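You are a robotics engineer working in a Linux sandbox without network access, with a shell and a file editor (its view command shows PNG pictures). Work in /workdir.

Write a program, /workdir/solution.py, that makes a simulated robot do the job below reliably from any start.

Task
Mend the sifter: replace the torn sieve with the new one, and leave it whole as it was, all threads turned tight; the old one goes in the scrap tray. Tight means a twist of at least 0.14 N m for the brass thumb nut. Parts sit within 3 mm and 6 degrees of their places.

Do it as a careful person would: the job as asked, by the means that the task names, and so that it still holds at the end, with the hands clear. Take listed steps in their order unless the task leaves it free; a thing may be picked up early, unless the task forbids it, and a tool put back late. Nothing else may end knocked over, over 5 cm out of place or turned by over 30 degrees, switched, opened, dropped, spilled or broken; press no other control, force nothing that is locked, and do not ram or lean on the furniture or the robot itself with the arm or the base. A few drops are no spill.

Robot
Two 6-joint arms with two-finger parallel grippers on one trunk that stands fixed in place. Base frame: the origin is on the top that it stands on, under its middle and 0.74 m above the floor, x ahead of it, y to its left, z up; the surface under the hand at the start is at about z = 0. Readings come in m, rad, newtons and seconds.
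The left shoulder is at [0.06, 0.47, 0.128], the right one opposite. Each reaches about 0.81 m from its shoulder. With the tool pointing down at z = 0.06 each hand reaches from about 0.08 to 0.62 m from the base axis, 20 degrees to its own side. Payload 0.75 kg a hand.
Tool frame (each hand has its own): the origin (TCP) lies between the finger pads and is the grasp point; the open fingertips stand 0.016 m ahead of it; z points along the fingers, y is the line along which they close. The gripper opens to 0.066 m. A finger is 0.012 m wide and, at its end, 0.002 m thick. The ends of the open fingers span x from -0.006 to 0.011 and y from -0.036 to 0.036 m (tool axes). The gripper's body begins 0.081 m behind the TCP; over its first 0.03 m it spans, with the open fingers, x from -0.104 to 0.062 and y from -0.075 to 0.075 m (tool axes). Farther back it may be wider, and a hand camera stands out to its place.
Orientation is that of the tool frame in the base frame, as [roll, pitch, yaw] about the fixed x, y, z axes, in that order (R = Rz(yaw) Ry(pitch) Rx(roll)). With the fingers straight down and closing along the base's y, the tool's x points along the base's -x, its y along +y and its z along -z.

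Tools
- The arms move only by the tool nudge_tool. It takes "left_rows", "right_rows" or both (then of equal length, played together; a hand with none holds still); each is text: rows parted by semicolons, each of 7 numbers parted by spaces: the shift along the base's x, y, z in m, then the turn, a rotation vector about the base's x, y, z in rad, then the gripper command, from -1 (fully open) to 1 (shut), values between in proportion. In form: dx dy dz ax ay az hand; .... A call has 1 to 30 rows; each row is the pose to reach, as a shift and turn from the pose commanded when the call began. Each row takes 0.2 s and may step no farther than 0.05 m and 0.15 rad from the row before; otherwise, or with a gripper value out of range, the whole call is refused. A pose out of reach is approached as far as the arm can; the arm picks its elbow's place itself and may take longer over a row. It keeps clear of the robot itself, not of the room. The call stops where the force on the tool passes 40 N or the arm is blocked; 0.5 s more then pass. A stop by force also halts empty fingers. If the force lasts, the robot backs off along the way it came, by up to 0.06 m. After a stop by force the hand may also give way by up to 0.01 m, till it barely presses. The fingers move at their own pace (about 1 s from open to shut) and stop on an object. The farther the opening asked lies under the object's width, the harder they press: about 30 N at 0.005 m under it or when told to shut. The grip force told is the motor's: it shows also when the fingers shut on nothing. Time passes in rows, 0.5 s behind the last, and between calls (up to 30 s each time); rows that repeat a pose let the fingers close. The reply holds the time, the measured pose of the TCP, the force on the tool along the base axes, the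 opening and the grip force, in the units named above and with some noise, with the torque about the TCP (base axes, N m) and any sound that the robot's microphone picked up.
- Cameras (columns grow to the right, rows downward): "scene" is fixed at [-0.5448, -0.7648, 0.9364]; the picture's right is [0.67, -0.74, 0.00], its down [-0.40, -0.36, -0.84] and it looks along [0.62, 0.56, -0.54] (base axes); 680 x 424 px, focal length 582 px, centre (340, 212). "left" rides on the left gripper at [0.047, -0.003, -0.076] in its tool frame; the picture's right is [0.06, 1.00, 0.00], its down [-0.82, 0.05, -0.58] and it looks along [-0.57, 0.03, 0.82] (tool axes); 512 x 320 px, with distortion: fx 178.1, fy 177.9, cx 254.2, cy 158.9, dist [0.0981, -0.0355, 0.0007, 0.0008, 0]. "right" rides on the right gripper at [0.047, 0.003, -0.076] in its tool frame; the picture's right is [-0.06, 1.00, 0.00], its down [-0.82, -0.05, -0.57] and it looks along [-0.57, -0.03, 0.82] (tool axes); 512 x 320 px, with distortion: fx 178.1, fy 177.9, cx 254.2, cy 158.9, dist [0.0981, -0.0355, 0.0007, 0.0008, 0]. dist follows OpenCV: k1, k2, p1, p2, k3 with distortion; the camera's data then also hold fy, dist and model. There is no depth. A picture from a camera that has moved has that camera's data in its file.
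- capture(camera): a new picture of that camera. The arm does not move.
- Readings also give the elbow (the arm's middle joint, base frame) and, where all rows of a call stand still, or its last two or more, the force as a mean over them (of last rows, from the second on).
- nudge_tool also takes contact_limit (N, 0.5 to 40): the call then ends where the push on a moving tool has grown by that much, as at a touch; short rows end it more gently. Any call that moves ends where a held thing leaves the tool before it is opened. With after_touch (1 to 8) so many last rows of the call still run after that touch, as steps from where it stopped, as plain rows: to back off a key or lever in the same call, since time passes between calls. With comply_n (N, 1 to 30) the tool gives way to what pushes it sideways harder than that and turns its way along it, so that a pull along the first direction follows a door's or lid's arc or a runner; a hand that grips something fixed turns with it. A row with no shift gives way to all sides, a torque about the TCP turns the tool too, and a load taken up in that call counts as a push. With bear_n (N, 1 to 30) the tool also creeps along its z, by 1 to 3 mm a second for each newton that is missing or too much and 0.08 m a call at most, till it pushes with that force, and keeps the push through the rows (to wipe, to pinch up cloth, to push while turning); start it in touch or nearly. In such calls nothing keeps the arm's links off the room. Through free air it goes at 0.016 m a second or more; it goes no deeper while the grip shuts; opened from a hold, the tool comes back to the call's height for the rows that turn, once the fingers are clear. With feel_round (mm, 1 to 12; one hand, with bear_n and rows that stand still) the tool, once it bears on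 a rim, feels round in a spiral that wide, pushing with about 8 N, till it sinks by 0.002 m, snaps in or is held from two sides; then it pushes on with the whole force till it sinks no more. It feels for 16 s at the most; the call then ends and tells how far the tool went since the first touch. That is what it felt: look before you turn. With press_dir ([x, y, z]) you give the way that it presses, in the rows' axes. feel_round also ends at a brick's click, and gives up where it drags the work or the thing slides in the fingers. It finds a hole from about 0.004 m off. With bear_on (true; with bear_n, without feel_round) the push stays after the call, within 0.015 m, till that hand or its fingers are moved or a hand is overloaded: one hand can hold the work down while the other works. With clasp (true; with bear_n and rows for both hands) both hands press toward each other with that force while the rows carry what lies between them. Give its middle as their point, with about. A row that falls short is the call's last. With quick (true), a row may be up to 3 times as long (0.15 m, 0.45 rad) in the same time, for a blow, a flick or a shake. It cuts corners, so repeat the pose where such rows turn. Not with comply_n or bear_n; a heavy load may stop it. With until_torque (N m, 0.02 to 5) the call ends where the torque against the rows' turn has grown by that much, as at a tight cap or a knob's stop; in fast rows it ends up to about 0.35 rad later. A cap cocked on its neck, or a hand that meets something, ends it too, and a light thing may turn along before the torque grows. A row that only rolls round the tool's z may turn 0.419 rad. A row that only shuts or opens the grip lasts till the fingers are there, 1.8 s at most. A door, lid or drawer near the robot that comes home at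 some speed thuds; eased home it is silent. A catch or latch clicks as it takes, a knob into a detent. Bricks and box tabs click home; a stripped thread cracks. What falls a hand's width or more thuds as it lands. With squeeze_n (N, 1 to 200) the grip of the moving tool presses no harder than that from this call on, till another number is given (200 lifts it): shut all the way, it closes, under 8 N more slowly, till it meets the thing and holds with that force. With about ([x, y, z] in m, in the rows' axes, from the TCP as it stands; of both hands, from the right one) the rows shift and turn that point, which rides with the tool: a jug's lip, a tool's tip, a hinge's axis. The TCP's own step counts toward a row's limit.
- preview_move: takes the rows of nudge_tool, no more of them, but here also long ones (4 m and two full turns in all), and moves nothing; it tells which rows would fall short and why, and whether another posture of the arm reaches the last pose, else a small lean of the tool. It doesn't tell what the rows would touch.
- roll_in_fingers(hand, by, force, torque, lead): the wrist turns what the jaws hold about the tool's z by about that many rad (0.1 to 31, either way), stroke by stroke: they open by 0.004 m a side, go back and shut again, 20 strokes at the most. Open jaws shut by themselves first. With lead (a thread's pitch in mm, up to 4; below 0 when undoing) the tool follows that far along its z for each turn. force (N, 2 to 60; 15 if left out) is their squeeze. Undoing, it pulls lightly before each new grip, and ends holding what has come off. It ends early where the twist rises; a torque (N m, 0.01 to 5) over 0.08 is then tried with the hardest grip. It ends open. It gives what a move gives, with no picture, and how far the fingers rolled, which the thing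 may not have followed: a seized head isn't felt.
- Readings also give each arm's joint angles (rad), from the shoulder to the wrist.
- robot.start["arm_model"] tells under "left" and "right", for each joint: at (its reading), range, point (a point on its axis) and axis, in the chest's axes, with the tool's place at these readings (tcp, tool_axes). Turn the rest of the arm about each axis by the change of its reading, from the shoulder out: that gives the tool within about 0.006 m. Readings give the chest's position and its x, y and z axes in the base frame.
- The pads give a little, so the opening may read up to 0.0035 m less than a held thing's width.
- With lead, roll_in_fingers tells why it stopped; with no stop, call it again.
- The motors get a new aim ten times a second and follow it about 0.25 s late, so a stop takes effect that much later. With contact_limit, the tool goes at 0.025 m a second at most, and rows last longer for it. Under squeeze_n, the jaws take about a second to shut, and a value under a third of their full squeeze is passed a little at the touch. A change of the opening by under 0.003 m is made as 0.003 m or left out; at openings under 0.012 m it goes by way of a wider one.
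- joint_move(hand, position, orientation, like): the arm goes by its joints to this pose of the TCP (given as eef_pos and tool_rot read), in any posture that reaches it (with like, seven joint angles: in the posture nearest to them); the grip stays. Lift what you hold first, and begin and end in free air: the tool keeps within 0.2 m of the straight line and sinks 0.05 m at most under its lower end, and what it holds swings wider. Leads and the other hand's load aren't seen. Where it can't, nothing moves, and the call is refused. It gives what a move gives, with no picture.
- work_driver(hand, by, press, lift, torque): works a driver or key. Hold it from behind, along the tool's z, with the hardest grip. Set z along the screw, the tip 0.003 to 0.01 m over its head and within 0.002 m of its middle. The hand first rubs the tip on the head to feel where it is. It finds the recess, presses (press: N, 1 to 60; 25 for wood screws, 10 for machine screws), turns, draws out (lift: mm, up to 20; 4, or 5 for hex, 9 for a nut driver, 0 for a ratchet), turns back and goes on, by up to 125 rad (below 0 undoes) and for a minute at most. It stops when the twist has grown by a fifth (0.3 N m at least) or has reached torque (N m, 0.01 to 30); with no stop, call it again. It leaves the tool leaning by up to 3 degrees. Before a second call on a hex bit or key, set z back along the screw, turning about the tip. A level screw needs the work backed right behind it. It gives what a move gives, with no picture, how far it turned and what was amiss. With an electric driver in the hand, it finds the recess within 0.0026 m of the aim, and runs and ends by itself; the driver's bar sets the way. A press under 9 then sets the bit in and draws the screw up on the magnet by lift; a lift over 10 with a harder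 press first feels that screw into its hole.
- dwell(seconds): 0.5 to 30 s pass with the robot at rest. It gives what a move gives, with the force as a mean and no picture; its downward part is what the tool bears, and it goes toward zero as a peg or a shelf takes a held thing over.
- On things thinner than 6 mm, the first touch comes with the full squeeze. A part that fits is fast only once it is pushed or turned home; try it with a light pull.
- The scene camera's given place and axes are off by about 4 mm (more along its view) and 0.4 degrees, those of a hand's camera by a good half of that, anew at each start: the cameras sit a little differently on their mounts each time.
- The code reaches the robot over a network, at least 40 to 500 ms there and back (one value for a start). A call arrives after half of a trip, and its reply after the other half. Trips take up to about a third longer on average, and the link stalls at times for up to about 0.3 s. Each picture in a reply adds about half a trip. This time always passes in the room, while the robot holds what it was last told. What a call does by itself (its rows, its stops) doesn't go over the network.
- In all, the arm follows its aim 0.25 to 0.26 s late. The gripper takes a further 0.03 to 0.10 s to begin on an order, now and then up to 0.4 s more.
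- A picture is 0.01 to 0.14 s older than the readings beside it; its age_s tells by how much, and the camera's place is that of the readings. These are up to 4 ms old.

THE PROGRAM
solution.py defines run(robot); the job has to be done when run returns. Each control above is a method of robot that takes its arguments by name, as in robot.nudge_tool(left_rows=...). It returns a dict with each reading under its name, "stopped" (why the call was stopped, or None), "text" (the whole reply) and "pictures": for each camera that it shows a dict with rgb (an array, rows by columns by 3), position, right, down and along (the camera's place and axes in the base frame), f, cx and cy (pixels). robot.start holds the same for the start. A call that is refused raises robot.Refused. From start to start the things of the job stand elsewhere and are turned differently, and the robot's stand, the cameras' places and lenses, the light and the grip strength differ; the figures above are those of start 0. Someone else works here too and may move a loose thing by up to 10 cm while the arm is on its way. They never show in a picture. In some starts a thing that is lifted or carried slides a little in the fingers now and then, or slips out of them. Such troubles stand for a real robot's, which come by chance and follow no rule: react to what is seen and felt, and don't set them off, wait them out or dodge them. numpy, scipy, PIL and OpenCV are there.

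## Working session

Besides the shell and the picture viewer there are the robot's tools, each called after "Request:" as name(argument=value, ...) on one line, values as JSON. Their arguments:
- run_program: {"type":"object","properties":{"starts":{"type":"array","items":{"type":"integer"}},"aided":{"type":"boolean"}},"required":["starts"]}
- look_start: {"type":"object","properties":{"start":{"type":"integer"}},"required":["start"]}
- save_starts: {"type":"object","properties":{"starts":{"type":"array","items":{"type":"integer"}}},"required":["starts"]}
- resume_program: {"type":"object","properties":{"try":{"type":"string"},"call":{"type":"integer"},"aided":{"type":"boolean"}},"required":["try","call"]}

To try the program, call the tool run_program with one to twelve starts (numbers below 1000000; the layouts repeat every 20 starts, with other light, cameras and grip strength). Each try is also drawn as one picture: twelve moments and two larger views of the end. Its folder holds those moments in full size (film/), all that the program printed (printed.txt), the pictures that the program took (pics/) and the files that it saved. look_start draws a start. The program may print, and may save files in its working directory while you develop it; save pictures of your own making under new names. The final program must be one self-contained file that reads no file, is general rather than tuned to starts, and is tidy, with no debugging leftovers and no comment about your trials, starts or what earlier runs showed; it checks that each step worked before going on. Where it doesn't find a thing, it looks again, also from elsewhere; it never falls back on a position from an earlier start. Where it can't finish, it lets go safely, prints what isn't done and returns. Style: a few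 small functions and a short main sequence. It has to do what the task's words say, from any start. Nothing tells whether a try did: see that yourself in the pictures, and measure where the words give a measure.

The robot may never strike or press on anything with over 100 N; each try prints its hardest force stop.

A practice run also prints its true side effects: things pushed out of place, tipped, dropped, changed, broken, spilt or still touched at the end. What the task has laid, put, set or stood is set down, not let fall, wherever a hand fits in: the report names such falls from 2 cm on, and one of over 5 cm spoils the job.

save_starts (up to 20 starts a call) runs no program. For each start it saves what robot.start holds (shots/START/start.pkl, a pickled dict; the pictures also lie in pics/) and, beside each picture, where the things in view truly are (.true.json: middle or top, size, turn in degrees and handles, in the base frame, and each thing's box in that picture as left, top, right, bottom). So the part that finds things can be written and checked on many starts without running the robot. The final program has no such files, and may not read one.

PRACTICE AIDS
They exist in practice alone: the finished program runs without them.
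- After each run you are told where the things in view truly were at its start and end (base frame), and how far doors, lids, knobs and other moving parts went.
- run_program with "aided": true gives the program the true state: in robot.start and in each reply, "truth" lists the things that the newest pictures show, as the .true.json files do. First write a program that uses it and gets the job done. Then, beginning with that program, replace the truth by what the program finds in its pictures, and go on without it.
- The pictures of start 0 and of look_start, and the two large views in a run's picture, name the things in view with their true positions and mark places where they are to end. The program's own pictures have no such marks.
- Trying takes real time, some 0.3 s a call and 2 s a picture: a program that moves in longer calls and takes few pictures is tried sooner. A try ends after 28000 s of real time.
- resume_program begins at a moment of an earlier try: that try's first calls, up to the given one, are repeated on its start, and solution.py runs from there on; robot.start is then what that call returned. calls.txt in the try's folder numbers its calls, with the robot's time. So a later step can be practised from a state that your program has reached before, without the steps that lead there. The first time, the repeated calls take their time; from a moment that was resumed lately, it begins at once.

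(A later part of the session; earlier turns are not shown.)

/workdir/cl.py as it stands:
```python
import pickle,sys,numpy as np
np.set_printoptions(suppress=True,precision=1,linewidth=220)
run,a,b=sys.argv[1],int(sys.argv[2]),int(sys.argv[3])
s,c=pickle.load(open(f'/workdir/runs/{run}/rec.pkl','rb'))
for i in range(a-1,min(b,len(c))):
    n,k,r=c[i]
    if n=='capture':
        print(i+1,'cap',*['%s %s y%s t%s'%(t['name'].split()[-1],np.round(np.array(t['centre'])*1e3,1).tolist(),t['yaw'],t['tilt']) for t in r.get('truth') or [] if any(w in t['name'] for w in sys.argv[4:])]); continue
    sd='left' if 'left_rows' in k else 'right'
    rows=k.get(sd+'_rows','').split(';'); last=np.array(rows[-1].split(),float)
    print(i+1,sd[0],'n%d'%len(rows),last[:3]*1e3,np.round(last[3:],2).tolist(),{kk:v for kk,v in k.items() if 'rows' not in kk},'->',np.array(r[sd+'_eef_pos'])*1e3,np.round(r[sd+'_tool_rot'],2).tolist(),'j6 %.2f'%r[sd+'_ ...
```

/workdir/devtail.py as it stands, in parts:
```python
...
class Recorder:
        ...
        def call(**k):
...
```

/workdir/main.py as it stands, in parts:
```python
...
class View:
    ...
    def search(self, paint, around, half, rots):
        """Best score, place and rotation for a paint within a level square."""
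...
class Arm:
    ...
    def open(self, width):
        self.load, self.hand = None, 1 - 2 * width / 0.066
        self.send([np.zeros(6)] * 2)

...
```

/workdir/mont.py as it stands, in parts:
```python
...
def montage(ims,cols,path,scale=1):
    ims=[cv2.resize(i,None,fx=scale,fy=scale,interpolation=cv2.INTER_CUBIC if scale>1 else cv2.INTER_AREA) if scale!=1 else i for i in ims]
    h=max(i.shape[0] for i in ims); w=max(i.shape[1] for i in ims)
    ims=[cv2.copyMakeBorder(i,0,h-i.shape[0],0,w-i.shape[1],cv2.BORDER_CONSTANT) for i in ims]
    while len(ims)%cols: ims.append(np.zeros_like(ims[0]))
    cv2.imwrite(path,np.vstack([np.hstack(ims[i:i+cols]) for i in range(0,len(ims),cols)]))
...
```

```bash
cd /workdir
python3 - <<'E'
import pickle,numpy as np
s,c=pickle.load(open('/workdir/runs/017_start11/rec.pkl','rb'))
print(np.round(s['arm_model']['right']['range'],2))
for i,(n,k,r) in enumerate(c):
    if n!='capture' and np.hypot(r['right_eef_pos'][0]-.132,r['right_eef_pos'][1]+.354)<.03 and i<400:
        print(i+1,np.round(np.array(r['right_eef_pos'])*1e3),np.round(r['right_joint angles'],2),r['stopped'])
        last=r
print(last['text'])
E
```

```text
[[-3.05  3.05]
 [-1.82  1.22]
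 [ 0.    0.  ]
 [ 0.03  3.11]
 [-3.05  3.05]
 [-1.83  2.2 ]
 [-3.05  3.05]]
314 [ 126. -342.  199.] [ 1.12 -0.73  0.    2.28 -0.02  1.6  -0.46] None
315 [ 126. -341.   89.] [ 1.13 -0.65  0.    2.62 -0.03  1.17 -0.43] None
317 [ 131. -349.   51.] [ 1.09 -0.59  0.    2.72 -0.04  0.99 -0.46] None
319 [ 132. -349.   50.] [ 1.08 -0.58  0.    2.72 -0.04  0.99 -0.47] None
320 [ 132. -350.   50.] [ 1.08 -0.58  0.    2.72 -0.04  0.99 -0.47] None
321 [ 131. -350.   50.] [ 1.08 -0.58  0.    2.72 -0.04  0.99 -0.47] None
322 [ 131. -350.   50.] [ 1.08 -0.58  0.    2.72 -0.04  0.99 -0.47] None
323 [ 131. -350.   50.] [ 1.08 -0.58  0.    2.72 -0.04  0.99 -0.47] None
324 [ 131. -350.   50.] [ 1.08 -0.58  0.    2.72 -0.04  0.99 -0.47] None
325 [ 131. -347.   50.] [ 1.08 -0.58  0.    2.72 -0.03  0.98 -0.47] None
326 [ 131. -346.   49.] [ 1.09 -0.58  0.    2.73 -0.03  0.97 -0.47] None
327 [ 131. -348.   49.] [ 1.09 -0.58  0.    2.73 -0.03  0.98 -0.47] None
328 [ 130. -350.   77.] [ 1.08 -0.67  0.    2.66 -0.03  1.12 -0.48] None
329 [ 131. -346.   49.] [ 1.09 -0.56  0.    2.72 -0.04  0.98 -0.46] None
331 [ 131. -346.   48.] [ 1.09 -0.57  0.    2.72 -0.03  0.97 -0.47] None
332 [ 131. -346.   47.] [ 1.09 -0.57  0.    2.73 -0.03  0.96 -0.47] None
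333 [ 131. -346.   47.] [ 1.09 -0.57  0.    2.73 -0.03  0.96 -0.47] None
334 [ 131. -346.   47.] [ 1.09 -0.57  0.    2.73 -0.03  0.96 -0.47] None
335 [ 131. -346.   47.] [ 1.09 -0.57  0.    2.73 -0.03  0.96 -0.47] None
336 [ 131. -346.   47.] [ 1.09 -0.57  0.    2.73 -0.03  0.96 -0.47] None
337 [ 132. -349.   47.] [ 1.08 -0.57  0.    2.73 -0.04  0.97 -0.47] None
338 [ 131. -347.   47.] [ 1.08 -0.57  0.    2.73 -0.03  0.96 -0.47] None
339 [ 131. -347.   46.] [ 1.09 -0.57  0.    2.73 -0.04  0.96 -0.46] None
340 [ 132. -346.   47.] [ 1.09 -0.57  0.    2.73 -0.04  0.96 -0.46] None
341 [ 130. -348.   76.] [ 1.09 -0.66  0.    2.66 -0.03  1.12 -0.47] None
342 [ 132. -346.   49.] [ 1.08 -0.56  0.    2.71 -0.03  0.98 -0.48] None
344 [ 131. -347.   47.] [ 1.07 -0.56  0.    2.72 -0.02  0.97 -0.49] None
345 [ 131. -347.   47.] [ 1.07 -0.56  0.    2.72 -0.02  0.96 -0.49] None
346 [ 131. -347.   47.] [ 1.07 -0.56  0.    2.73 -0.02  0.96 -0.49] None
347 [ 131. -347.   47.] [ 1.07 -0.56  0.    2.73 -0.02  0.96 -0.49] None
348 [ 131. -347.   46.] [ 1.07 -0.56  0.    2.73 -0.02  0.96 -0.49] None
349 [ 131. -348.   46.] [ 1.07 -0.57  0.    2.73 -0.02  0.96 -0.49] None
350 [ 131. -348.   46.] [ 1.07 -0.56  0.    2.73 -0.03  0.96 -0.49] None
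351 [ 131. -348.   46.] [ 1.07 -0.56  0.    2.73 -0.03  0.96 -0.49] None
352 [ 131. -350.   75.] [ 1.07 -0.66  0.    2.67 -0.03  1.12 -0.48] None
353 [ 132. -347.   50.] [ 1.07 -0.57  0.    2.71 -0.03  0.99 -0.48] None
355 [ 132. -347.   48.] [ 1.08 -0.57  0.    2.72 -0.03  0.98 -0.48] None
356 [ 132. -347.   48.] [ 1.08 -0.57  0.    2.72 -0.03  0.98 -0.48] None
357 [ 132. -348.   48.] [ 1.08 -0.57  0.    2.72 -0.03  0.98 -0.48] None
358 [ 131. -348.   48.] [ 1.08 -0.57  0.    2.72 -0.03  0.98 -0.48] None
359 [ 132. -348.   48.] [ 1.08 -0.57  0.    2.72 -0.03  0.98 -0.48] None
360 [ 131. -348.   48.] [ 1.08 -0.57  0.    2.72 -0.03  0.98 -0.48] None
361 [ 132. -346.   48.] [ 1.08 -0.57  0.    2.72 -0.03  0.96 -0.48] None
362 [ 133. -349.   48.] [ 1.08 -0.57  0.    2.72 -0.04  0.98 -0.47] None
363 [ 132. -348.   48.] [ 1.08 -0.57  0.    2.72 -0.03  0.97 -0.48] None
364 [ 132. -347.   48.] [ 1.08 -0.57  0.    2.72 -0.03  0.97 -0.48] None
365 [ 132. -347.   48.] [ 1.08 -0.57  0.    2.72 -0.03  0.97 -0.48] None
366 [ 132. -347.   48.] [ 1.08 -0.57  0.    2.72 -0.03  0.97 -0.48] None
367 [ 132. -349.   76.] [ 1.08 -0.65  0.    2.66 -0.03  1.12 -0.48] None
368 [ 132. -347.   50.] [ 1.08 -0.57  0.    2.72 -0.03  0.98 -0.48] None
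370 [ 133. -347.   49.] [ 1.07 -0.57  0.    2.72 -0.03  0.97 -0.49] None
371 [ 132. -347.   48.] [ 1.07 -0.57  0.    2.72 -0.03  0.97 -0.49] None
372 [ 132. -347.   48.] [ 1.07 -0.57  0.    2.72 -0.03  0.97 -0.49] None
373 [ 132. -347.   48.] [ 1.07 -0.57  0.    2.72 -0.03  0.97 -0.49] None
374 [ 132. -348.   48.] [ 1.07 -0.57  0.    2.72 -0.03  0.97 -0.49] None
375 [ 132. -348.   48.] [ 1.07 -0.57  0.    2.72 -0.03  0.97 -0.49] None
376 [ 132. -348.   48.] [ 1.07 -0.57  0.    2.73 -0.03  0.97 -0.49] None
377 [ 132. -348.   48.] [ 1.07 -0.57  0.    2.73 -0.03  0.97 -0.49] None
378 [ 130. -351.   76.] [ 1.07 -0.66  0.    2.66 -0.03  1.13 -0.49] None
379 [ 132. -348.   50.] [ 1.07 -0.58  0.    2.72 -0.03  0.98 -0.49] None
381 [ 132. -348.   49.] [ 1.07 -0.58  0.    2.72 -0.03  0.98 -0.49] None
382 [ 132. -348.   48.] [ 1.07 -0.57  0.    2.72 -0.03  0.97 -0.49] None
383 [ 132. -348.   48.] [ 1.07 -0.57  0.    2.72 -0.03  0.97 -0.49] None
384 [ 132. -348.   48.] [ 1.07 -0.57  0.    2.72 -0.03  0.97 -0.49] None
385 [ 132. -348.   48.] [ 1.07 -0.57  0.    2.73 -0.03  0.97 -0.49] None
386 [ 132. -348.   48.] [ 1.07 -0.57  0.    2.73 -0.03  0.97 -0.49] None
387 [ 132. -347.   48.] [ 1.07 -0.57  0.    2.73 -0.02  0.97 -0.49] None
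388 [ 132. -348.   47.] [ 1.07 -0.57  0.    2.73 -0.03  0.96 -0.49] None
389 [ 132. -348.   47.] [ 1.07 -0.57  0.    2.73 -0.03  0.97 -0.49] None
390 [ 131. -350.   75.] [ 1.07 -0.65  0.    2.66 -0.03  1.12 -0.49] None
391 [ 133. -348.   50.] [ 1.08 -0.57  0.    2.72 -0.04  0.98 -0.47] None
393 [ 132. -348.   48.] [ 1.07 -0.57  0.    2.72 -0.03  0.98 -0.49] None
394 [ 132. -348.   48.] [ 1.07 -0.57  0.    2.72 -0.03  0.98 -0.49] None
395 [ 132. -348.   48.] [ 1.07 -0.57  0.    2.72 -0.03  0.98 -0.49] None
396 [ 132. -348.   48.] [ 1.07 -0.57  0.    2.72 -0.03  0.98 -0.49] None
397 [ 132. -348.   48.] [ 1.07 -0.57  0.    2.72 -0.03  0.98 -0.49] None
398 [ 132. -349.   48.] [ 1.07 -0.57  0.    2.72 -0.03  0.98 -0.49] None
399 [ 133. -347.   48.] [ 1.07 -0.57  0.    2.72 -0.03  0.96 -0.48] None
400 [ 132. -347.   48.] [ 1.08 -0.57  0.    2.72 -0.03  0.97 -0.48] None
clock: 650.7
left_eef_pos: [0.1993, 0.3025, 0.3157]
left_tool_rot: [3.114, 0.058, -3.142]
left_wrist_force: [-0.6, -0.9, -0.2]
left_mean force: [-0.03, -0.01, -0.02]
left_wrist_torque: [-0.03, -0.01, 0.01]
left_width: 0.05
left_finger_force: 0.0
left_joint angles: [0.934, -0.431, 0.0, 1.698, -0.065, 1.862, 0.916]
left_elbow: [0.0179, 0.527, 0.426]
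right_eef_pos: [0.1317, -0.3471, 0.0479]
right_tool_rot: [-3.111, 0.005, -1.571]
right_wrist_force: [0.7, 0.1, 0.3]
right_mean force: [0.84, 0.36, -0.04]
right_wrist_torque: [0.02, 0.0, -0.04]
right_width: 0.0
right_finger_force: 23.1
right_joint angles: [1.079, -0.571, 0.0, 2.724, -0.03, 0.969, -0.476]
right_elbow: [0.007, -0.5691, 0.4129]
right joints allow a turn about the tool's z of: [3.491, -2.443]
chest position: [-0.0003, -0.0, 0.128]
chest axes: [[1.0, 0.0, 0.0], [0.0, 1.0, 0.0], [0.0, 0.0, 1.0]]
```

```bash
cd /workdir && cat > solution.py <<'E'
import numpy as np, pickle
from scipy.spatial.transform import Rotation as Rot
DOWN = Rot.from_euler("xyz", [np.pi, 0, np.pi])
def run(robot):
    s=robot.start
    p0=np.array(s['right_eef_pos']); out=[]
    for d in (.125,.145,.165,.19):
        for a in (120,90,55,20):
            w=np.array([np.cos(np.radians(a)),np.sin(np.radians(a)),0])
            p=np.array([.06,-.47,0])+d*w
            for lean in (0,.3):
                for yaw in range(-180,180,45):
                    # yaw 0 = camera toward the shoulder
                    R=Rot.from_rotvec(lean*np.cross([0,0,1],w))*Rot.from_euler('z',np.radians(a+yaw))*DOWN
                    rv=(R*DOWN.inv()).as_rotvec()
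                    rows=[np.r_[p+[0,0,z]-p0,rv,-.5] for z in (.2,.1,.06,.021)]
                    try: t=robot.preview_move(right_rows=';'.join(' '.join('%.4f'%v for v in r) for r in rows))['text']
                    except robot.Refused as e: t='REF '+str(e)
                    out.append((d,a,lean,yaw,t))
    pickle.dump(out,open('prev.pkl','wb'))
    print(out[0][-1]); print(out[-1][-1])
E
```

```text
(no output)
```

Request:
run_program(starts=[11], aided=true)

```text
start 11: the program ran to its end; ended at 114 s after 256 calls; force stops 0; side effects: none; picture: runs/018_start11/film.png
truly, at the start (base frame, m): new sieve middle [0.375, 0.188, 0.02], turned -8.0 degrees; yellow sweeper middle [0.315, -0.008, 0.104], turned -90.0 degrees; brass thumb nut middle [0.315, -0.01, 0.132], turned -90.0 degrees; torn sieve middle [0.315, -0.01, 0.084], turned -90.0 degrees; scrap tray top [0.32, -0.23, 0.004], turned -90.0 degrees; sifter stand middle [0.315, -0.01, 0.068], turned -90.0 degrees; scrap tray middle [0.32, -0.23, 0.015], turned -90.0 degrees; filling nozzle middle [0.261, 0.354, 0.025], turned -65.0 degrees; black push cap middle [0.375, 0.365, 0.011], turned -90.0 degrees; leaflet middle [0.606, -0.018, 0.133], turned -91.0 degrees; pump barrel middle [0.255, 0.45, 0.043], turned -90.0 degrees; white piston middle [0.375, 0.45, 0.059], turned -90.0 degrees
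truly, at the end (base frame, m): new sieve middle [0.375, 0.188, 0.02], turned -8.0 degrees; yellow sweeper middle [0.315, -0.008, 0.104], turned -90.0 degrees; brass thumb nut middle [0.315, -0.01, 0.132], turned -90.0 degrees; torn sieve middle [0.315, -0.01, 0.084], turned -90.0 degrees; scrap tray top [0.32, -0.23, 0.004], turned -90.0 degrees; sifter stand middle [0.315, -0.01, 0.068], turned -90.0 degrees; scrap tray middle [0.32, -0.23, 0.015], turned -90.0 degrees; filling nozzle middle [0.261, 0.354, 0.025], turned -65.0 degrees; black push cap middle [0.375, 0.365, 0.011], turned -90.0 degrees; leaflet middle [0.606, -0.018, 0.133], turned -91.0 degrees; pump barrel middle [0.255, 0.45, 0.043], turned -90.0 degrees; white piston middle [0.375, 0.45, 0.059], turned -90.0 degrees
right hand would fall short: row 1, 2, 3, 4 (row 1: joint 6 at its end (1 is at the shoulder); short by 0.008 m and 0.017 rad; no clear posture reaches the last pose from here; it does with the tool turned by [-0.262, 0.07, 0.0] rad about the base axes)
every row is in reach
```

```bash
cd /workdir && python3 - <<'E'
import pickle,re,collections
o=pickle.load(open('runs/018_start11/prev.pkl','rb'))
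cur=None
for d,a,lean,yaw,t in o:
    if (d,a,lean)!=cur: cur=(d,a,lean); print(); print(d,a,lean,end=': ')
    if 'every row' in t: s='ok'
    else:
        m=re.search(r'short by ([\d.]+) m and ([\d.]+)',t); rows=re.search(r'row ([\d, ]+) \(',t)
        why='J'+re.search(r'joint (\d)',t).group(1) if 'at its end' in t else 'C'
        s='%s%s/%s'%(why,rows.group(1).replace(', ',''),int(float(m.group(1))*1e3) if m else '?')
    print('%4d:%-9s'%(yaw,s),end='')
print()
print(collections.Counter(re.sub(r'[-\d.]+','#',t)[:150] for *_,t in o).most_common(8))
E
```

```text
0.125 120 0: -180:J61234/8 -135:C34/39    -90:C34/39    -45:C34/39      0:C4/35      45:C34/39     90:J61234/140 135:J61234/80
0.125 120 0.3: -180:J61234/11-135:C34/34    -90:C34/29    -45:C34/32      0:ok         45:C34/34     90:J61234/156 135:J61234/96
0.125 90 0: -180:J61234/8 -135:C34/40    -90:C34/40    -45:C34/40      0:C34/4      45:C34/38     90:C34/39    135:J61234/83
0.125 90 0.3: -180:J61234/10-135:C34/34    -90:C34/29    -45:C34/31      0:C34/11     45:C34/31     90:C34/27    135:J61234/94
0.125 55 0: -180:J61234/10-135:C34/34    -90:C34/36    -45:C34/34      0:C34/21     45:C34/35     90:C34/33    135:J61234/95
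0.125 55 0.3: -180:J61234/12-135:C34/26    -90:C34/27    -45:C34/27      0:C34/31     45:C34/28     90:C34/23    135:J61234/102
0.125 20 0: -180:J61234/22-135:C34/33    -90:C34/36    -45:C34/36      0:C34/22     45:C34/34     90:C34/35    135:C34/35   
0.125 20 0.3: -180:J61234/16-135:C34/28    -90:C34/26    -45:C34/29      0:C34/30     45:C34/26     90:C34/25    135:C34/28   
0.145 120 0: -180:J61234/9 -135:C34/19    -90:C34/39    -45:C34/37      0:ok         45:C34/27     90:J61234/142 135:J61234/84
0.145 120 0.3: -180:J61234/11-135:C4/38     -90:C34/29    -45:C34/30      0:ok         45:C34/27     90:J61234/157 135:J61234/98
0.145 90 0: -180:J61234/8 -135:C34/25    -90:C34/40    -45:C4/42       0:ok         45:C34/31     90:C34/37    135:J61234/80
0.145 90 0.3: -180:J61234/10-135:C34/12    -90:C34/29    -45:ok          0:ok         45:C34/28     90:C34/27    135:J61234/91
0.145 55 0: -180:J61234/10-135:C34/4     -90:C34/34    -45:C34/34      0:ok         45:C34/14     90:C34/33    135:J61234/88
0.145 55 0.3: -180:J61234/11-135:C4/8      -90:C34/24    -45:C34/25      0:ok         45:ok         90:C34/23    135:J61234/95
0.145 20 0: -180:J61234/16-135:C34/24    -90:C34/34    -45:C34/19      0:ok         45:C34/34     90:C34/32    135:C34/9    
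0.145 20 0.3: -180:J61234/17-135:C34/24    -90:C34/24    -45:C34/21      0:ok         45:C34/25     90:C34/22    135:C4/21    
0.165 120 0: -180:J61234/10-135:C4/22     -90:C4/41     -45:C4/24       0:ok         45:C4/20      90:J61234/145 135:J61234/87
0.165 120 0.3: -180:J61234/12-135:ok        -90:ok        -45:ok          0:ok         45:ok         90:J61234/158 135:J61234/100
0.165 90 0: -180:J61234/9 -135:C4/28     -90:C4/35     -45:ok          0:ok         45:C4/25      90:C4/32     135:J61234/80
0.165 90 0.3: -180:J61234/10-135:ok        -90:ok        -45:ok          0:ok         45:ok         90:ok        135:J61234/88
0.165 55 0: -180:J61234/9 -135:C4/5      -90:C4/39     -45:C4/28       0:ok         45:C4/8       90:C4/37     135:J61234/83
0.165 55 0.3: -180:J61234/10-135:ok        -90:ok        -45:ok          0:ok         45:ok         90:ok        135:J61234/89
0.165 20 0: -180:J61234/15-135:C4/28     -90:C4/40     -45:C4/13       0:ok         45:C4/30      90:C4/38     135:C4/9     
0.165 20 0.3: -180:J61234/15-135:ok        -90:ok        -45:ok          0:ok         45:ok         90:ok        135:ok       
0.19 120 0: -180:J61234/10-135:ok        -90:ok        -45:ok          0:ok         45:ok         90:J61234/148 135:J61234/91
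0.19 120 0.3: -180:J61234/13-135:ok        -90:ok        -45:ok          0:ok         45:ok         90:J61234/160 135:J61234/103
0.19 90 0: -180:J61234/8 -135:ok        -90:ok        -45:ok          0:ok         45:ok         90:ok        135:J61234/77
0.19 90 0.3: -180:J61234/10-135:ok        -90:ok        -45:ok          0:ok         45:ok         90:ok        135:J61234/85
0.19 55 0: -180:J61234/8 -135:ok        -90:ok        -45:ok          0:ok         45:ok         90:ok        135:J61234/75
0.19 55 0.3: -180:J61234/9 -135:ok        -90:ok        -45:ok          0:ok         45:ok         90:ok        135:J61234/81
0.19 20 0: -180:J61234/9 -135:ok        -90:ok        -45:ok          0:ok         45:ok         90:ok        135:ok       
0.19 20 0.3: -180:J61234/13-135:ok        -90:ok        -45:ok          0:ok         45:ok         90:ok        135:ok       
[('every row is in reach', 88), ("right hand would fall short: row #, # (row #: the arm would meet the robot's body; short by # m and # rad; no clear posture reaches the last pose from", 77), ('right hand would fall short: row #, #, #, # (row #: joint # at its end (# is at the shoulder); short by # m and # rad; no clear posture reaches the la', 50), ("right hand would fall short: row # (row #: the arm would meet the robot's body; short by # m and # rad; no clear posture reaches the last pose from he", 24), ('right hand would fall short: row #, #, #, # (row #: joint # at its end (# is at the shoulder); short by # m and # rad; another posture of the arm reac', 14), ("right hand would fall short: row #, # (row #: the arm would meet the robot's body; short by # m and # rad; another posture of the arm reaches the last", 3)]
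```

```bash
cd /workdir && cat > solution.py <<'E'
import numpy as np, pickle
from scipy.spatial.transform import Rotation as Rot
DOWN = Rot.from_euler("xyz", [np.pi, 0, np.pi])
def run(robot):
    s=robot.start
    p0=np.array(s['right_eef_pos']); out=[]
    for o,ds,angs in (((0,0),(.08,.095,.11,.13),(-100,-70,-40,0)),((.06,-.47),(.13,.135,.14),(110,90,70,50))):
      for d in ds:
        for a in angs:
            w=np.array([np.cos(np.radians(a)),np.sin(np.radians(a)),0])
            p=np.array([*o,0])+d*w
            for lean in (0,):
                for yaw in range(-90,91,30) if o==(0,0) else range(a-90-15,a-90+16,15):
                    # yaw 0 = standard attitude
                    R=Rot.from_euler('z',np.radians(90+yaw))*DOWN
                    rv=(R*DOWN.inv()).as_rotvec()
                    rows=[np.r_[p+[0,0,z]-p0,rv,-.5] for z in (.2,.1,.06,.021)]
                    try: t=robot.preview_move(right_rows=';'.join(' '.join('%.4f'%v for v in r) for r in rows))['text']
                    except robot.Refused as e: t='REF '+str(e)
                    out.append((d,a,lean,yaw,t))
    pickle.dump(out,open('prev.pkl','wb'))
E
cat > pv.py <<'E'
import pickle,re,sys
o=pickle.load(open(f'runs/{sys.argv[1]}/prev.pkl','rb'))
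cur=None
for d,a,lean,yaw,t in o:
    if (d,a,lean)!=cur: cur=(d,a,lean); print(); print(d,a,lean,end=': ')
    if 'every row' in t: s='ok'
    else:
        m=re.search(r'short by ([\d.]+) m and ([\d.]+)',t); rows=re.search(r'row ([\d, ]+) \(',t)
        why='J'+re.search(r'joint (\d)',t).group(1) if 'at its end' in t else 'C'
        s='%s%s/%s'%(why,rows.group(1).replace(', ',''),int(float(m.group(1))*1e3) if m else '?')
    print('%4d:%-8s'%(yaw,s),end='')
E
```

```text
(no output)
```

Request:
run_program(starts=[11], aided=true)

```text
start 11: the program ran to its end; ended at 67 s after 148 calls; force stops 0; side effects: none; picture: runs/019_start11/film.png
truly, at the start (base frame, m): new sieve middle [0.375, 0.188, 0.02], turned -8.0 degrees; yellow sweeper middle [0.315, -0.008, 0.104], turned -90.0 degrees; brass thumb nut middle [0.315, -0.01, 0.132], turned -90.0 degrees; torn sieve middle [0.315, -0.01, 0.084], turned -90.0 degrees; scrap tray top [0.32, -0.23, 0.004], turned -90.0 degrees; sifter stand middle [0.315, -0.01, 0.068], turned -90.0 degrees; scrap tray middle [0.32, -0.23, 0.015], turned -90.0 degrees; filling nozzle middle [0.261, 0.354, 0.025], turned -65.0 degrees; black push cap middle [0.375, 0.365, 0.011], turned -90.0 degrees; leaflet middle [0.606, -0.018, 0.133], turned -91.0 degrees; pump barrel middle [0.255, 0.45, 0.043], turned -90.0 degrees; white piston middle [0.375, 0.45, 0.059], turned -90.0 degrees
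truly, at the end (base frame, m): new sieve middle [0.375, 0.188, 0.02], turned -8.0 degrees; yellow sweeper middle [0.315, -0.008, 0.104], turned -90.0 degrees; brass thumb nut middle [0.315, -0.01, 0.132], turned -90.0 degrees; torn sieve middle [0.315, -0.01, 0.084], turned -90.0 degrees; scrap tray top [0.32, -0.23, 0.004], turned -90.0 degrees; sifter stand middle [0.315, -0.01, 0.068], turned -90.0 degrees; scrap tray middle [0.32, -0.23, 0.015], turned -90.0 degrees; filling nozzle middle [0.261, 0.354, 0.025], turned -65.0 degrees; black push cap middle [0.375, 0.365, 0.011], turned -90.0 degrees; leaflet middle [0.606, -0.018, 0.133], turned -91.0 degrees; pump barrel middle [0.255, 0.45, 0.043], turned -90.0 degrees; white piston middle [0.375, 0.45, 0.059], turned -90.0 degrees
```

```bash
cd /workdir && python3 pv.py 019_start11
```

```text
0.08 -100 0:  -90:C234/67  -60:C1234/5  -30:C4/13      0:C234/57   30:C1234/21  60:C1234/40  90:C234/68 
0.08 -70 0:  -90:C34/14   -60:C34/43   -30:C4/29      0:C4/12     30:C234/79   60:C1234/6   90:C34/12  
0.08 -40 0:  -90:C4/34    -60:C34/16   -30:C34/17     0:C4/28     30:C4/23     60:C234/61   90:C4/17   
0.08 0 0:  -90:ok       -60:C4/9     -30:C34/12     0:C34/14    30:C34/4     60:ok        90:C234/36 
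0.095 -100 0:  -90:C4/18    -60:ok       -30:C4/5       0:C234/72   30:C1234/22  60:C1234/32  90:C34/30  
0.095 -70 0:  -90:C4/21    -60:C4/18    -30:ok         0:C4/4      30:C234/54   60:C234/65   90:C4/19   
0.095 -40 0:  -90:ok       -60:C4/22    -30:C4/21      0:ok        30:C4/9      60:C234/13   90:ok      
0.095 0 0:  -90:ok       -60:ok       -30:C4/22      0:C4/21     30:C4/13     60:ok        90:C34/30  
0.11 -100 0:  -90:ok       -60:ok       -30:ok         0:C234/70   30:C1234/19  60:ok        90:ok      
0.11 -70 0:  -90:ok       -60:ok       -30:ok         0:ok        30:C234/11   60:ok        90:ok      
0.11 -40 0:  -90:ok       -60:ok       -30:ok         0:ok        30:ok        60:C4/42     90:ok      
0.11 0 0:  -90:ok       -60:ok       -30:ok         0:ok        30:ok        60:ok        90:C4/24   
0.13 -100 0:  -90:ok       -60:ok       -30:ok         0:C234/30   30:ok        60:ok        90:ok      
0.13 -70 0:  -90:ok       -60:ok       -30:ok         0:ok        30:ok        60:ok        90:ok      
0.13 -40 0:  -90:ok       -60:ok       -30:ok         0:ok        30:ok        60:ok        90:ok      
0.13 0 0:  -90:ok       -60:ok       -30:ok         0:ok        30:ok        60:ok        90:ok      
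0.13 110 0:    5:C34/13    20:C4/16     35:C34/35  
0.13 90 0:  -15:C4/22      0:C4/21     15:C34/36  
0.13 70 0:  -35:C34/24   -20:C4/15     -5:C4/41   
0.13 50 0:  -55:C34/34   -40:C4/23    -25:C4/18   
0.135 110 0:    5:C4/23     20:ok        35:C4/40   
0.135 90 0:  -15:C4/13      0:C4/14     15:C34/7   
0.135 70 0:  -35:C4/42    -20:C4/7      -5:C4/22   
0.135 50 0:  -55:C34/16   -40:C4/12    -25:C4/12   
0.14 110 0:    5:C4/16     20:ok        35:C4/21   
0.14 90 0:  -15:ok         0:ok        15:C4/23   
0.14 70 0:  -35:C4/18    -20:ok        -5:C4/17   
0.14 50 0:  -55:C4/31    -40:ok       -25:ok      
```

```bash
cd /workdir && cat rp.py mont.py | head -70; python3 cl.py 017_start14 125 175 sweeper | cut -c1-200 | grep -n -i -B8 -A12 "left the" | head -50; ls runs/017_start14/pics | wc -l
```

```text
# replays a run with its own solution.py; gives views and fit inputs by call number
import importlib.util,sys,copy,cv2,numpy as np,os,pickle,mont,io,contextlib
np.set_printoptions(precision=1,suppress=True,linewidth=200,sign=' ')
def replay(run):
    import main
    cache=f'/workdir/runs/{run}/views.pkl'
    if not os.path.exists(cache):
        spec=importlib.util.spec_from_file_location('old',f'/workdir/runs/{run}/solution.py'); M=importlib.util.module_from_spec(spec); sys.modules['old']=M; spec.loader.exec_module(M)
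        M.RESUME=(run,10**6); V={}; look=M.Arm.look; ms=M.measure; sp=M.seen_on_post; ll=M.Arm.look_at_load
        def lk(s):
            v=look(s); i=len(M.REC.calls); r=M.REC.calls[-1][2]
            V[i]=dict(pic=r['pictures'][s.side],truth=r.get('truth'),place=v.place,axes=v.axes,clear=v.clear.astype(bool),pos=s.pos,rot=s.rot,width=s.width,side=s.side,floor=s.floor,uses=[]); return v
        def use(kind,view,part,**k):
            V[len(M.REC.calls)]['uses'].append(dict(kind=kind,name=part.name,pos=part.pos,rot=part.rot,clear=np.packbits(view.clear>0),**k)); return V[len(M.REC.calls)]['uses'][-1]
        def measure(view,part,stiff,*h):
            u=use('measure',view,part,stiff=stiff,hints=h); o=ms(view,part,stiff,*h); u['out']=(o,part.pos,part.rot); return o
        def seen(view,part,stand):
            u=use('post',view,part,stand=stand.pos); o=sp(view,part,stand); u['out']=(o,part.pos,part.rot); return o
        def lal(s):
            h=s.hold; v=ll(s); u=use('held',v,s.load,hold=h); u['out']=s.hold; return v
        M.Arm.look=lk; M.measure=measure; M.seen_on_post=seen; M.Arm.look_at_load=lal
        try:
            with contextlib.redirect_stdout(io.StringIO()): M.run(None,'/workdir/tmp/replay.txt')
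        except M.Done: pass
        except Exception as e: print('replay ended',repr(e))
        np.set_printoptions(precision=1)
        pickle.dump(V,open(cache,'wb'))
    V=pickle.load(open(cache,'rb'))
    def view(i,u=None):
        d=V[i]; v=main.View(d['pic'],d['place'],d['axes']); v.clear=d['clear'].astype(np.float32)
        if u: v.clear=np.unpackbits(u['clear']).reshape(v.clear.shape).astype(np.float32)
        return v
    return V,view
def draw(v,curves,sc=2,box=None,tag=''):
    im=cv2.resize((255*(v.rgb[...,::-1]/255)**.8).astype(np.uint8),None,fx=sc,fy=sc,interpolation=cv2.INTER_CUBIC)
    for P in curves:
        for u in v.project(P): cv2.circle(im,tuple(np.round(np.clip((u+.5)*sc-.5,-999,9999)*16).astype(int).tolist()),12,(0,255,0),-1,cv2.LINE_AA,4)
    if box: im=im[int(box[2]*sc):int(box[3]*sc),int(box[0]*sc):int(box[1]*sc)].copy()
    cv2.putText(im,str(tag),(2,im.shape[0]-6),0,0.5,(0,255,0),1)
    return im
import cv2,numpy as np,sys,glob
def montage(ims,cols,path,scale=1):
    ims=[cv2.resize(i,None,fx=scale,fy=scale,interpolation=cv2.INTER_CUBIC if scale>1 else cv2.INTER_AREA) if scale!=1 else i for i in ims]
    h=max(i.shape[0] for i in ims); w=max(i.shape[1] for i in ims)
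    ims=[cv2.copyMakeBorder(i,0,h-i.shape[0],0,w-i.shape[1],cv2.BORDER_CONSTANT) for i in ims]
    while len(ims)%cols: ims.append(np.zeros_like(ims[0]))
    cv2.imwrite(path,np.vstack([np.hstack(ims[i:i+cols]) for i in range(0,len(ims),cols)]))
if __name__=='__main__':
    cols=int(sys.argv[1]); sc=float(sys.argv[2]); ims=[]
    for f in sys.argv[3:]:
        im=cv2.imread(f); cv2.putText(im,f.split('/')[-1][:-4],(2,im.shape[0]-6),0,0.5,(0,255,0),1); ims.append(im)
    montage(ims,cols,'tmp/a.png',sc)
10-134 r n4 [  1.2   0.4 -19.8] [-0.0, 0.0, 0.01, -0.52] {} -> [316.4 -62.9 132.2] [3.1, -0.02, -1.57] j6 -0.57 w50.2 [-0.3, 0.6, 1.9] 
11-135 r n2 [ 1.5 -0.6 -1.1] [-0.0, -0.0, -0.0, -0.52] {} -> [317.1 -63.  129.2] [3.1, -0.03, -1.57] j6 -0.57 w50.2 [-0.5, -0.9, 0.0] 
12-136 r n2 [ 3.  -2.  11.1] [0.02, -0.01, -0.01, -0.52] {} -> [316.6 -64.8 129.3] [3.1, -0.03, -1.57] j6 -0.57 w50.2 [0.4, 1.1, -1.2] 
13-137 r n2 [1.3 1.3 1.8] [0.01, -0.01, -0.0, -0.52] {} -> [317.4 -63.5 129.4] [3.1, -0.03, -1.57] j6 -0.57 w50.2 [0.5, 1.9, -1.4] 
14-138 r n2 [ 0.5 -0.   1.7] [0.0, -0.0, -0.0, -0.52] {} -> [318.4 -62.9 130. ] [3.11, -0.02, -1.57] j6 -0.57 w50.2 [0.6, 1.8, -0.8] 
15-139 r n2 [0. 0. 0.] [0.0, 0.0, 0.0, 1.0] {'squeeze_n': 20} -> [317.9 -63.2 130.8] [3.11, -0.02, -1.57] j6 -0.57 w27.2 [-1.5, 1.3, 0.1] 
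16-140 cap sweeper [315.0, -59.0, 104.0] y-93.0 t0
17-141 r n9 [ 0.7  0.8 38.4] [0.01, -0.0, -0.0, 1.0] {'contact_limit': 14} -> [318.8 -62.9 167.3] [3.11, -0.02, -1.58] j6 -0.56 w27.2 [-0.4, -2.5, -3.4] 
18:142 r n6 [ 0.2  1.1 57.4] [-0.02, 0.02, 0.0, 1.0] {} -> [319.1 -60.3 221.5] [3.11, -0.02, -1.58] j6 -0.56 w0.0 [-1.1, -2.2, -1.2] stopped in row 5 (right hand): the held thing left the tool;
19-143 r n2 [0. 0. 0.] [0.0, 0.0, 0.0, -0.52] {} -> [319.1 -60.5 221.5] [3.11, -0.02, -1.58] j6 -0.56 w50.6 [-1.3, -1.5, 0.2] 
20-144 r n4 [ 0.7  1.1 26.9] [-0.01, 0.0, 0.0, -0.52] {} -> [319.9 -60.  250.2] [3.1, -0.03, -1.58] j6 -0.56 w50.6 [-3.9, -5.9, -4.0] 
21-145 r n3 [ -2.6 -42.3 -14.8] [0.01, -0.01, 0.01, -0.52] {} -> [318.1 -98.7 230.3] [3.11, -0.02, -1.57] j6 -0.61 w50.6 [3.1, 5.7, 1.2] 
22-146 cap sweeper [326.0, -55.0, 126.0] y-90.0 t50
23-147 r n3 [ -1.2  35.7 -15.8] [-0.02, 0.01, 0.0, -0.52] {} -> [318.2 -68.7 219.7] [3.1, -0.03, -1.57] j6 -0.58 w50.6 [-3.5, -5.2, -2.4] 
24-148 cap sweeper [326.0, -55.0, 126.0] y-90.0 t50
25-149 r n3 [ -1.3   1.5 -42.4] [-0.01, -0.01, -0.0, -0.52] {} -> [318.1 -64.7 177. ] [3.11, -0.03, -1.57] j6 -0.57 w50.6 [1.5, 2.0, 1.7] 
26-150 cap sweeper [326.0, -55.0, 126.0] y-90.0 t50
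27-151 cap sweeper [326.0, -55.0, 126.0] y-90.0 t50
28-152 r n2 [ 0.2 -3.3 12.7] [0.03, -0.01, -0.0, -0.52] {} -> [315.9 -65.2 183. ] [3.11, -0.02, -1.57] j6 -0.57 w50.6 [3.6, 4.8, 1.8] 
29-153 cap sweeper [326.0, -55.0, 126.0] y-90.0 t50
30-154 cap sweeper [326.0, -55.0, 126.0] y-90.0 t50
120
```

```bash
cd /workdir && cat > pc.py <<'E'
# pc.py RUN cols scale call.. : montage of the pictures of these capture calls
import pickle,sys,cv2,numpy as np,mont
s,c=pickle.load(open(f'/workdir/runs/{sys.argv[1]}/rec.pkl','rb')); ims=[]
for i in sys.argv[4:]:
    p=list(c[int(i)-1][2]['pictures'].values())[0]
    im=np.ascontiguousarray((255*(np.asarray(p['rgb'])[...,::-1]/255)**.8).astype(np.uint8)); cv2.putText(im,i,(2,im.shape[0]-6),0,0.5,(0,255,0),1); ims.append(im)
mont.montage(ims,int(sys.argv[2]),'/workdir/tmp/a.png',float(sys.argv[3]))
E
python3 pc.py 017_start14 2 1.5 140 146 148 150; cp tmp/a.png tmp/b.png; python3 pc.py 017_start12 2 1.5 193 196 199 201
```

```text
(no output)
```

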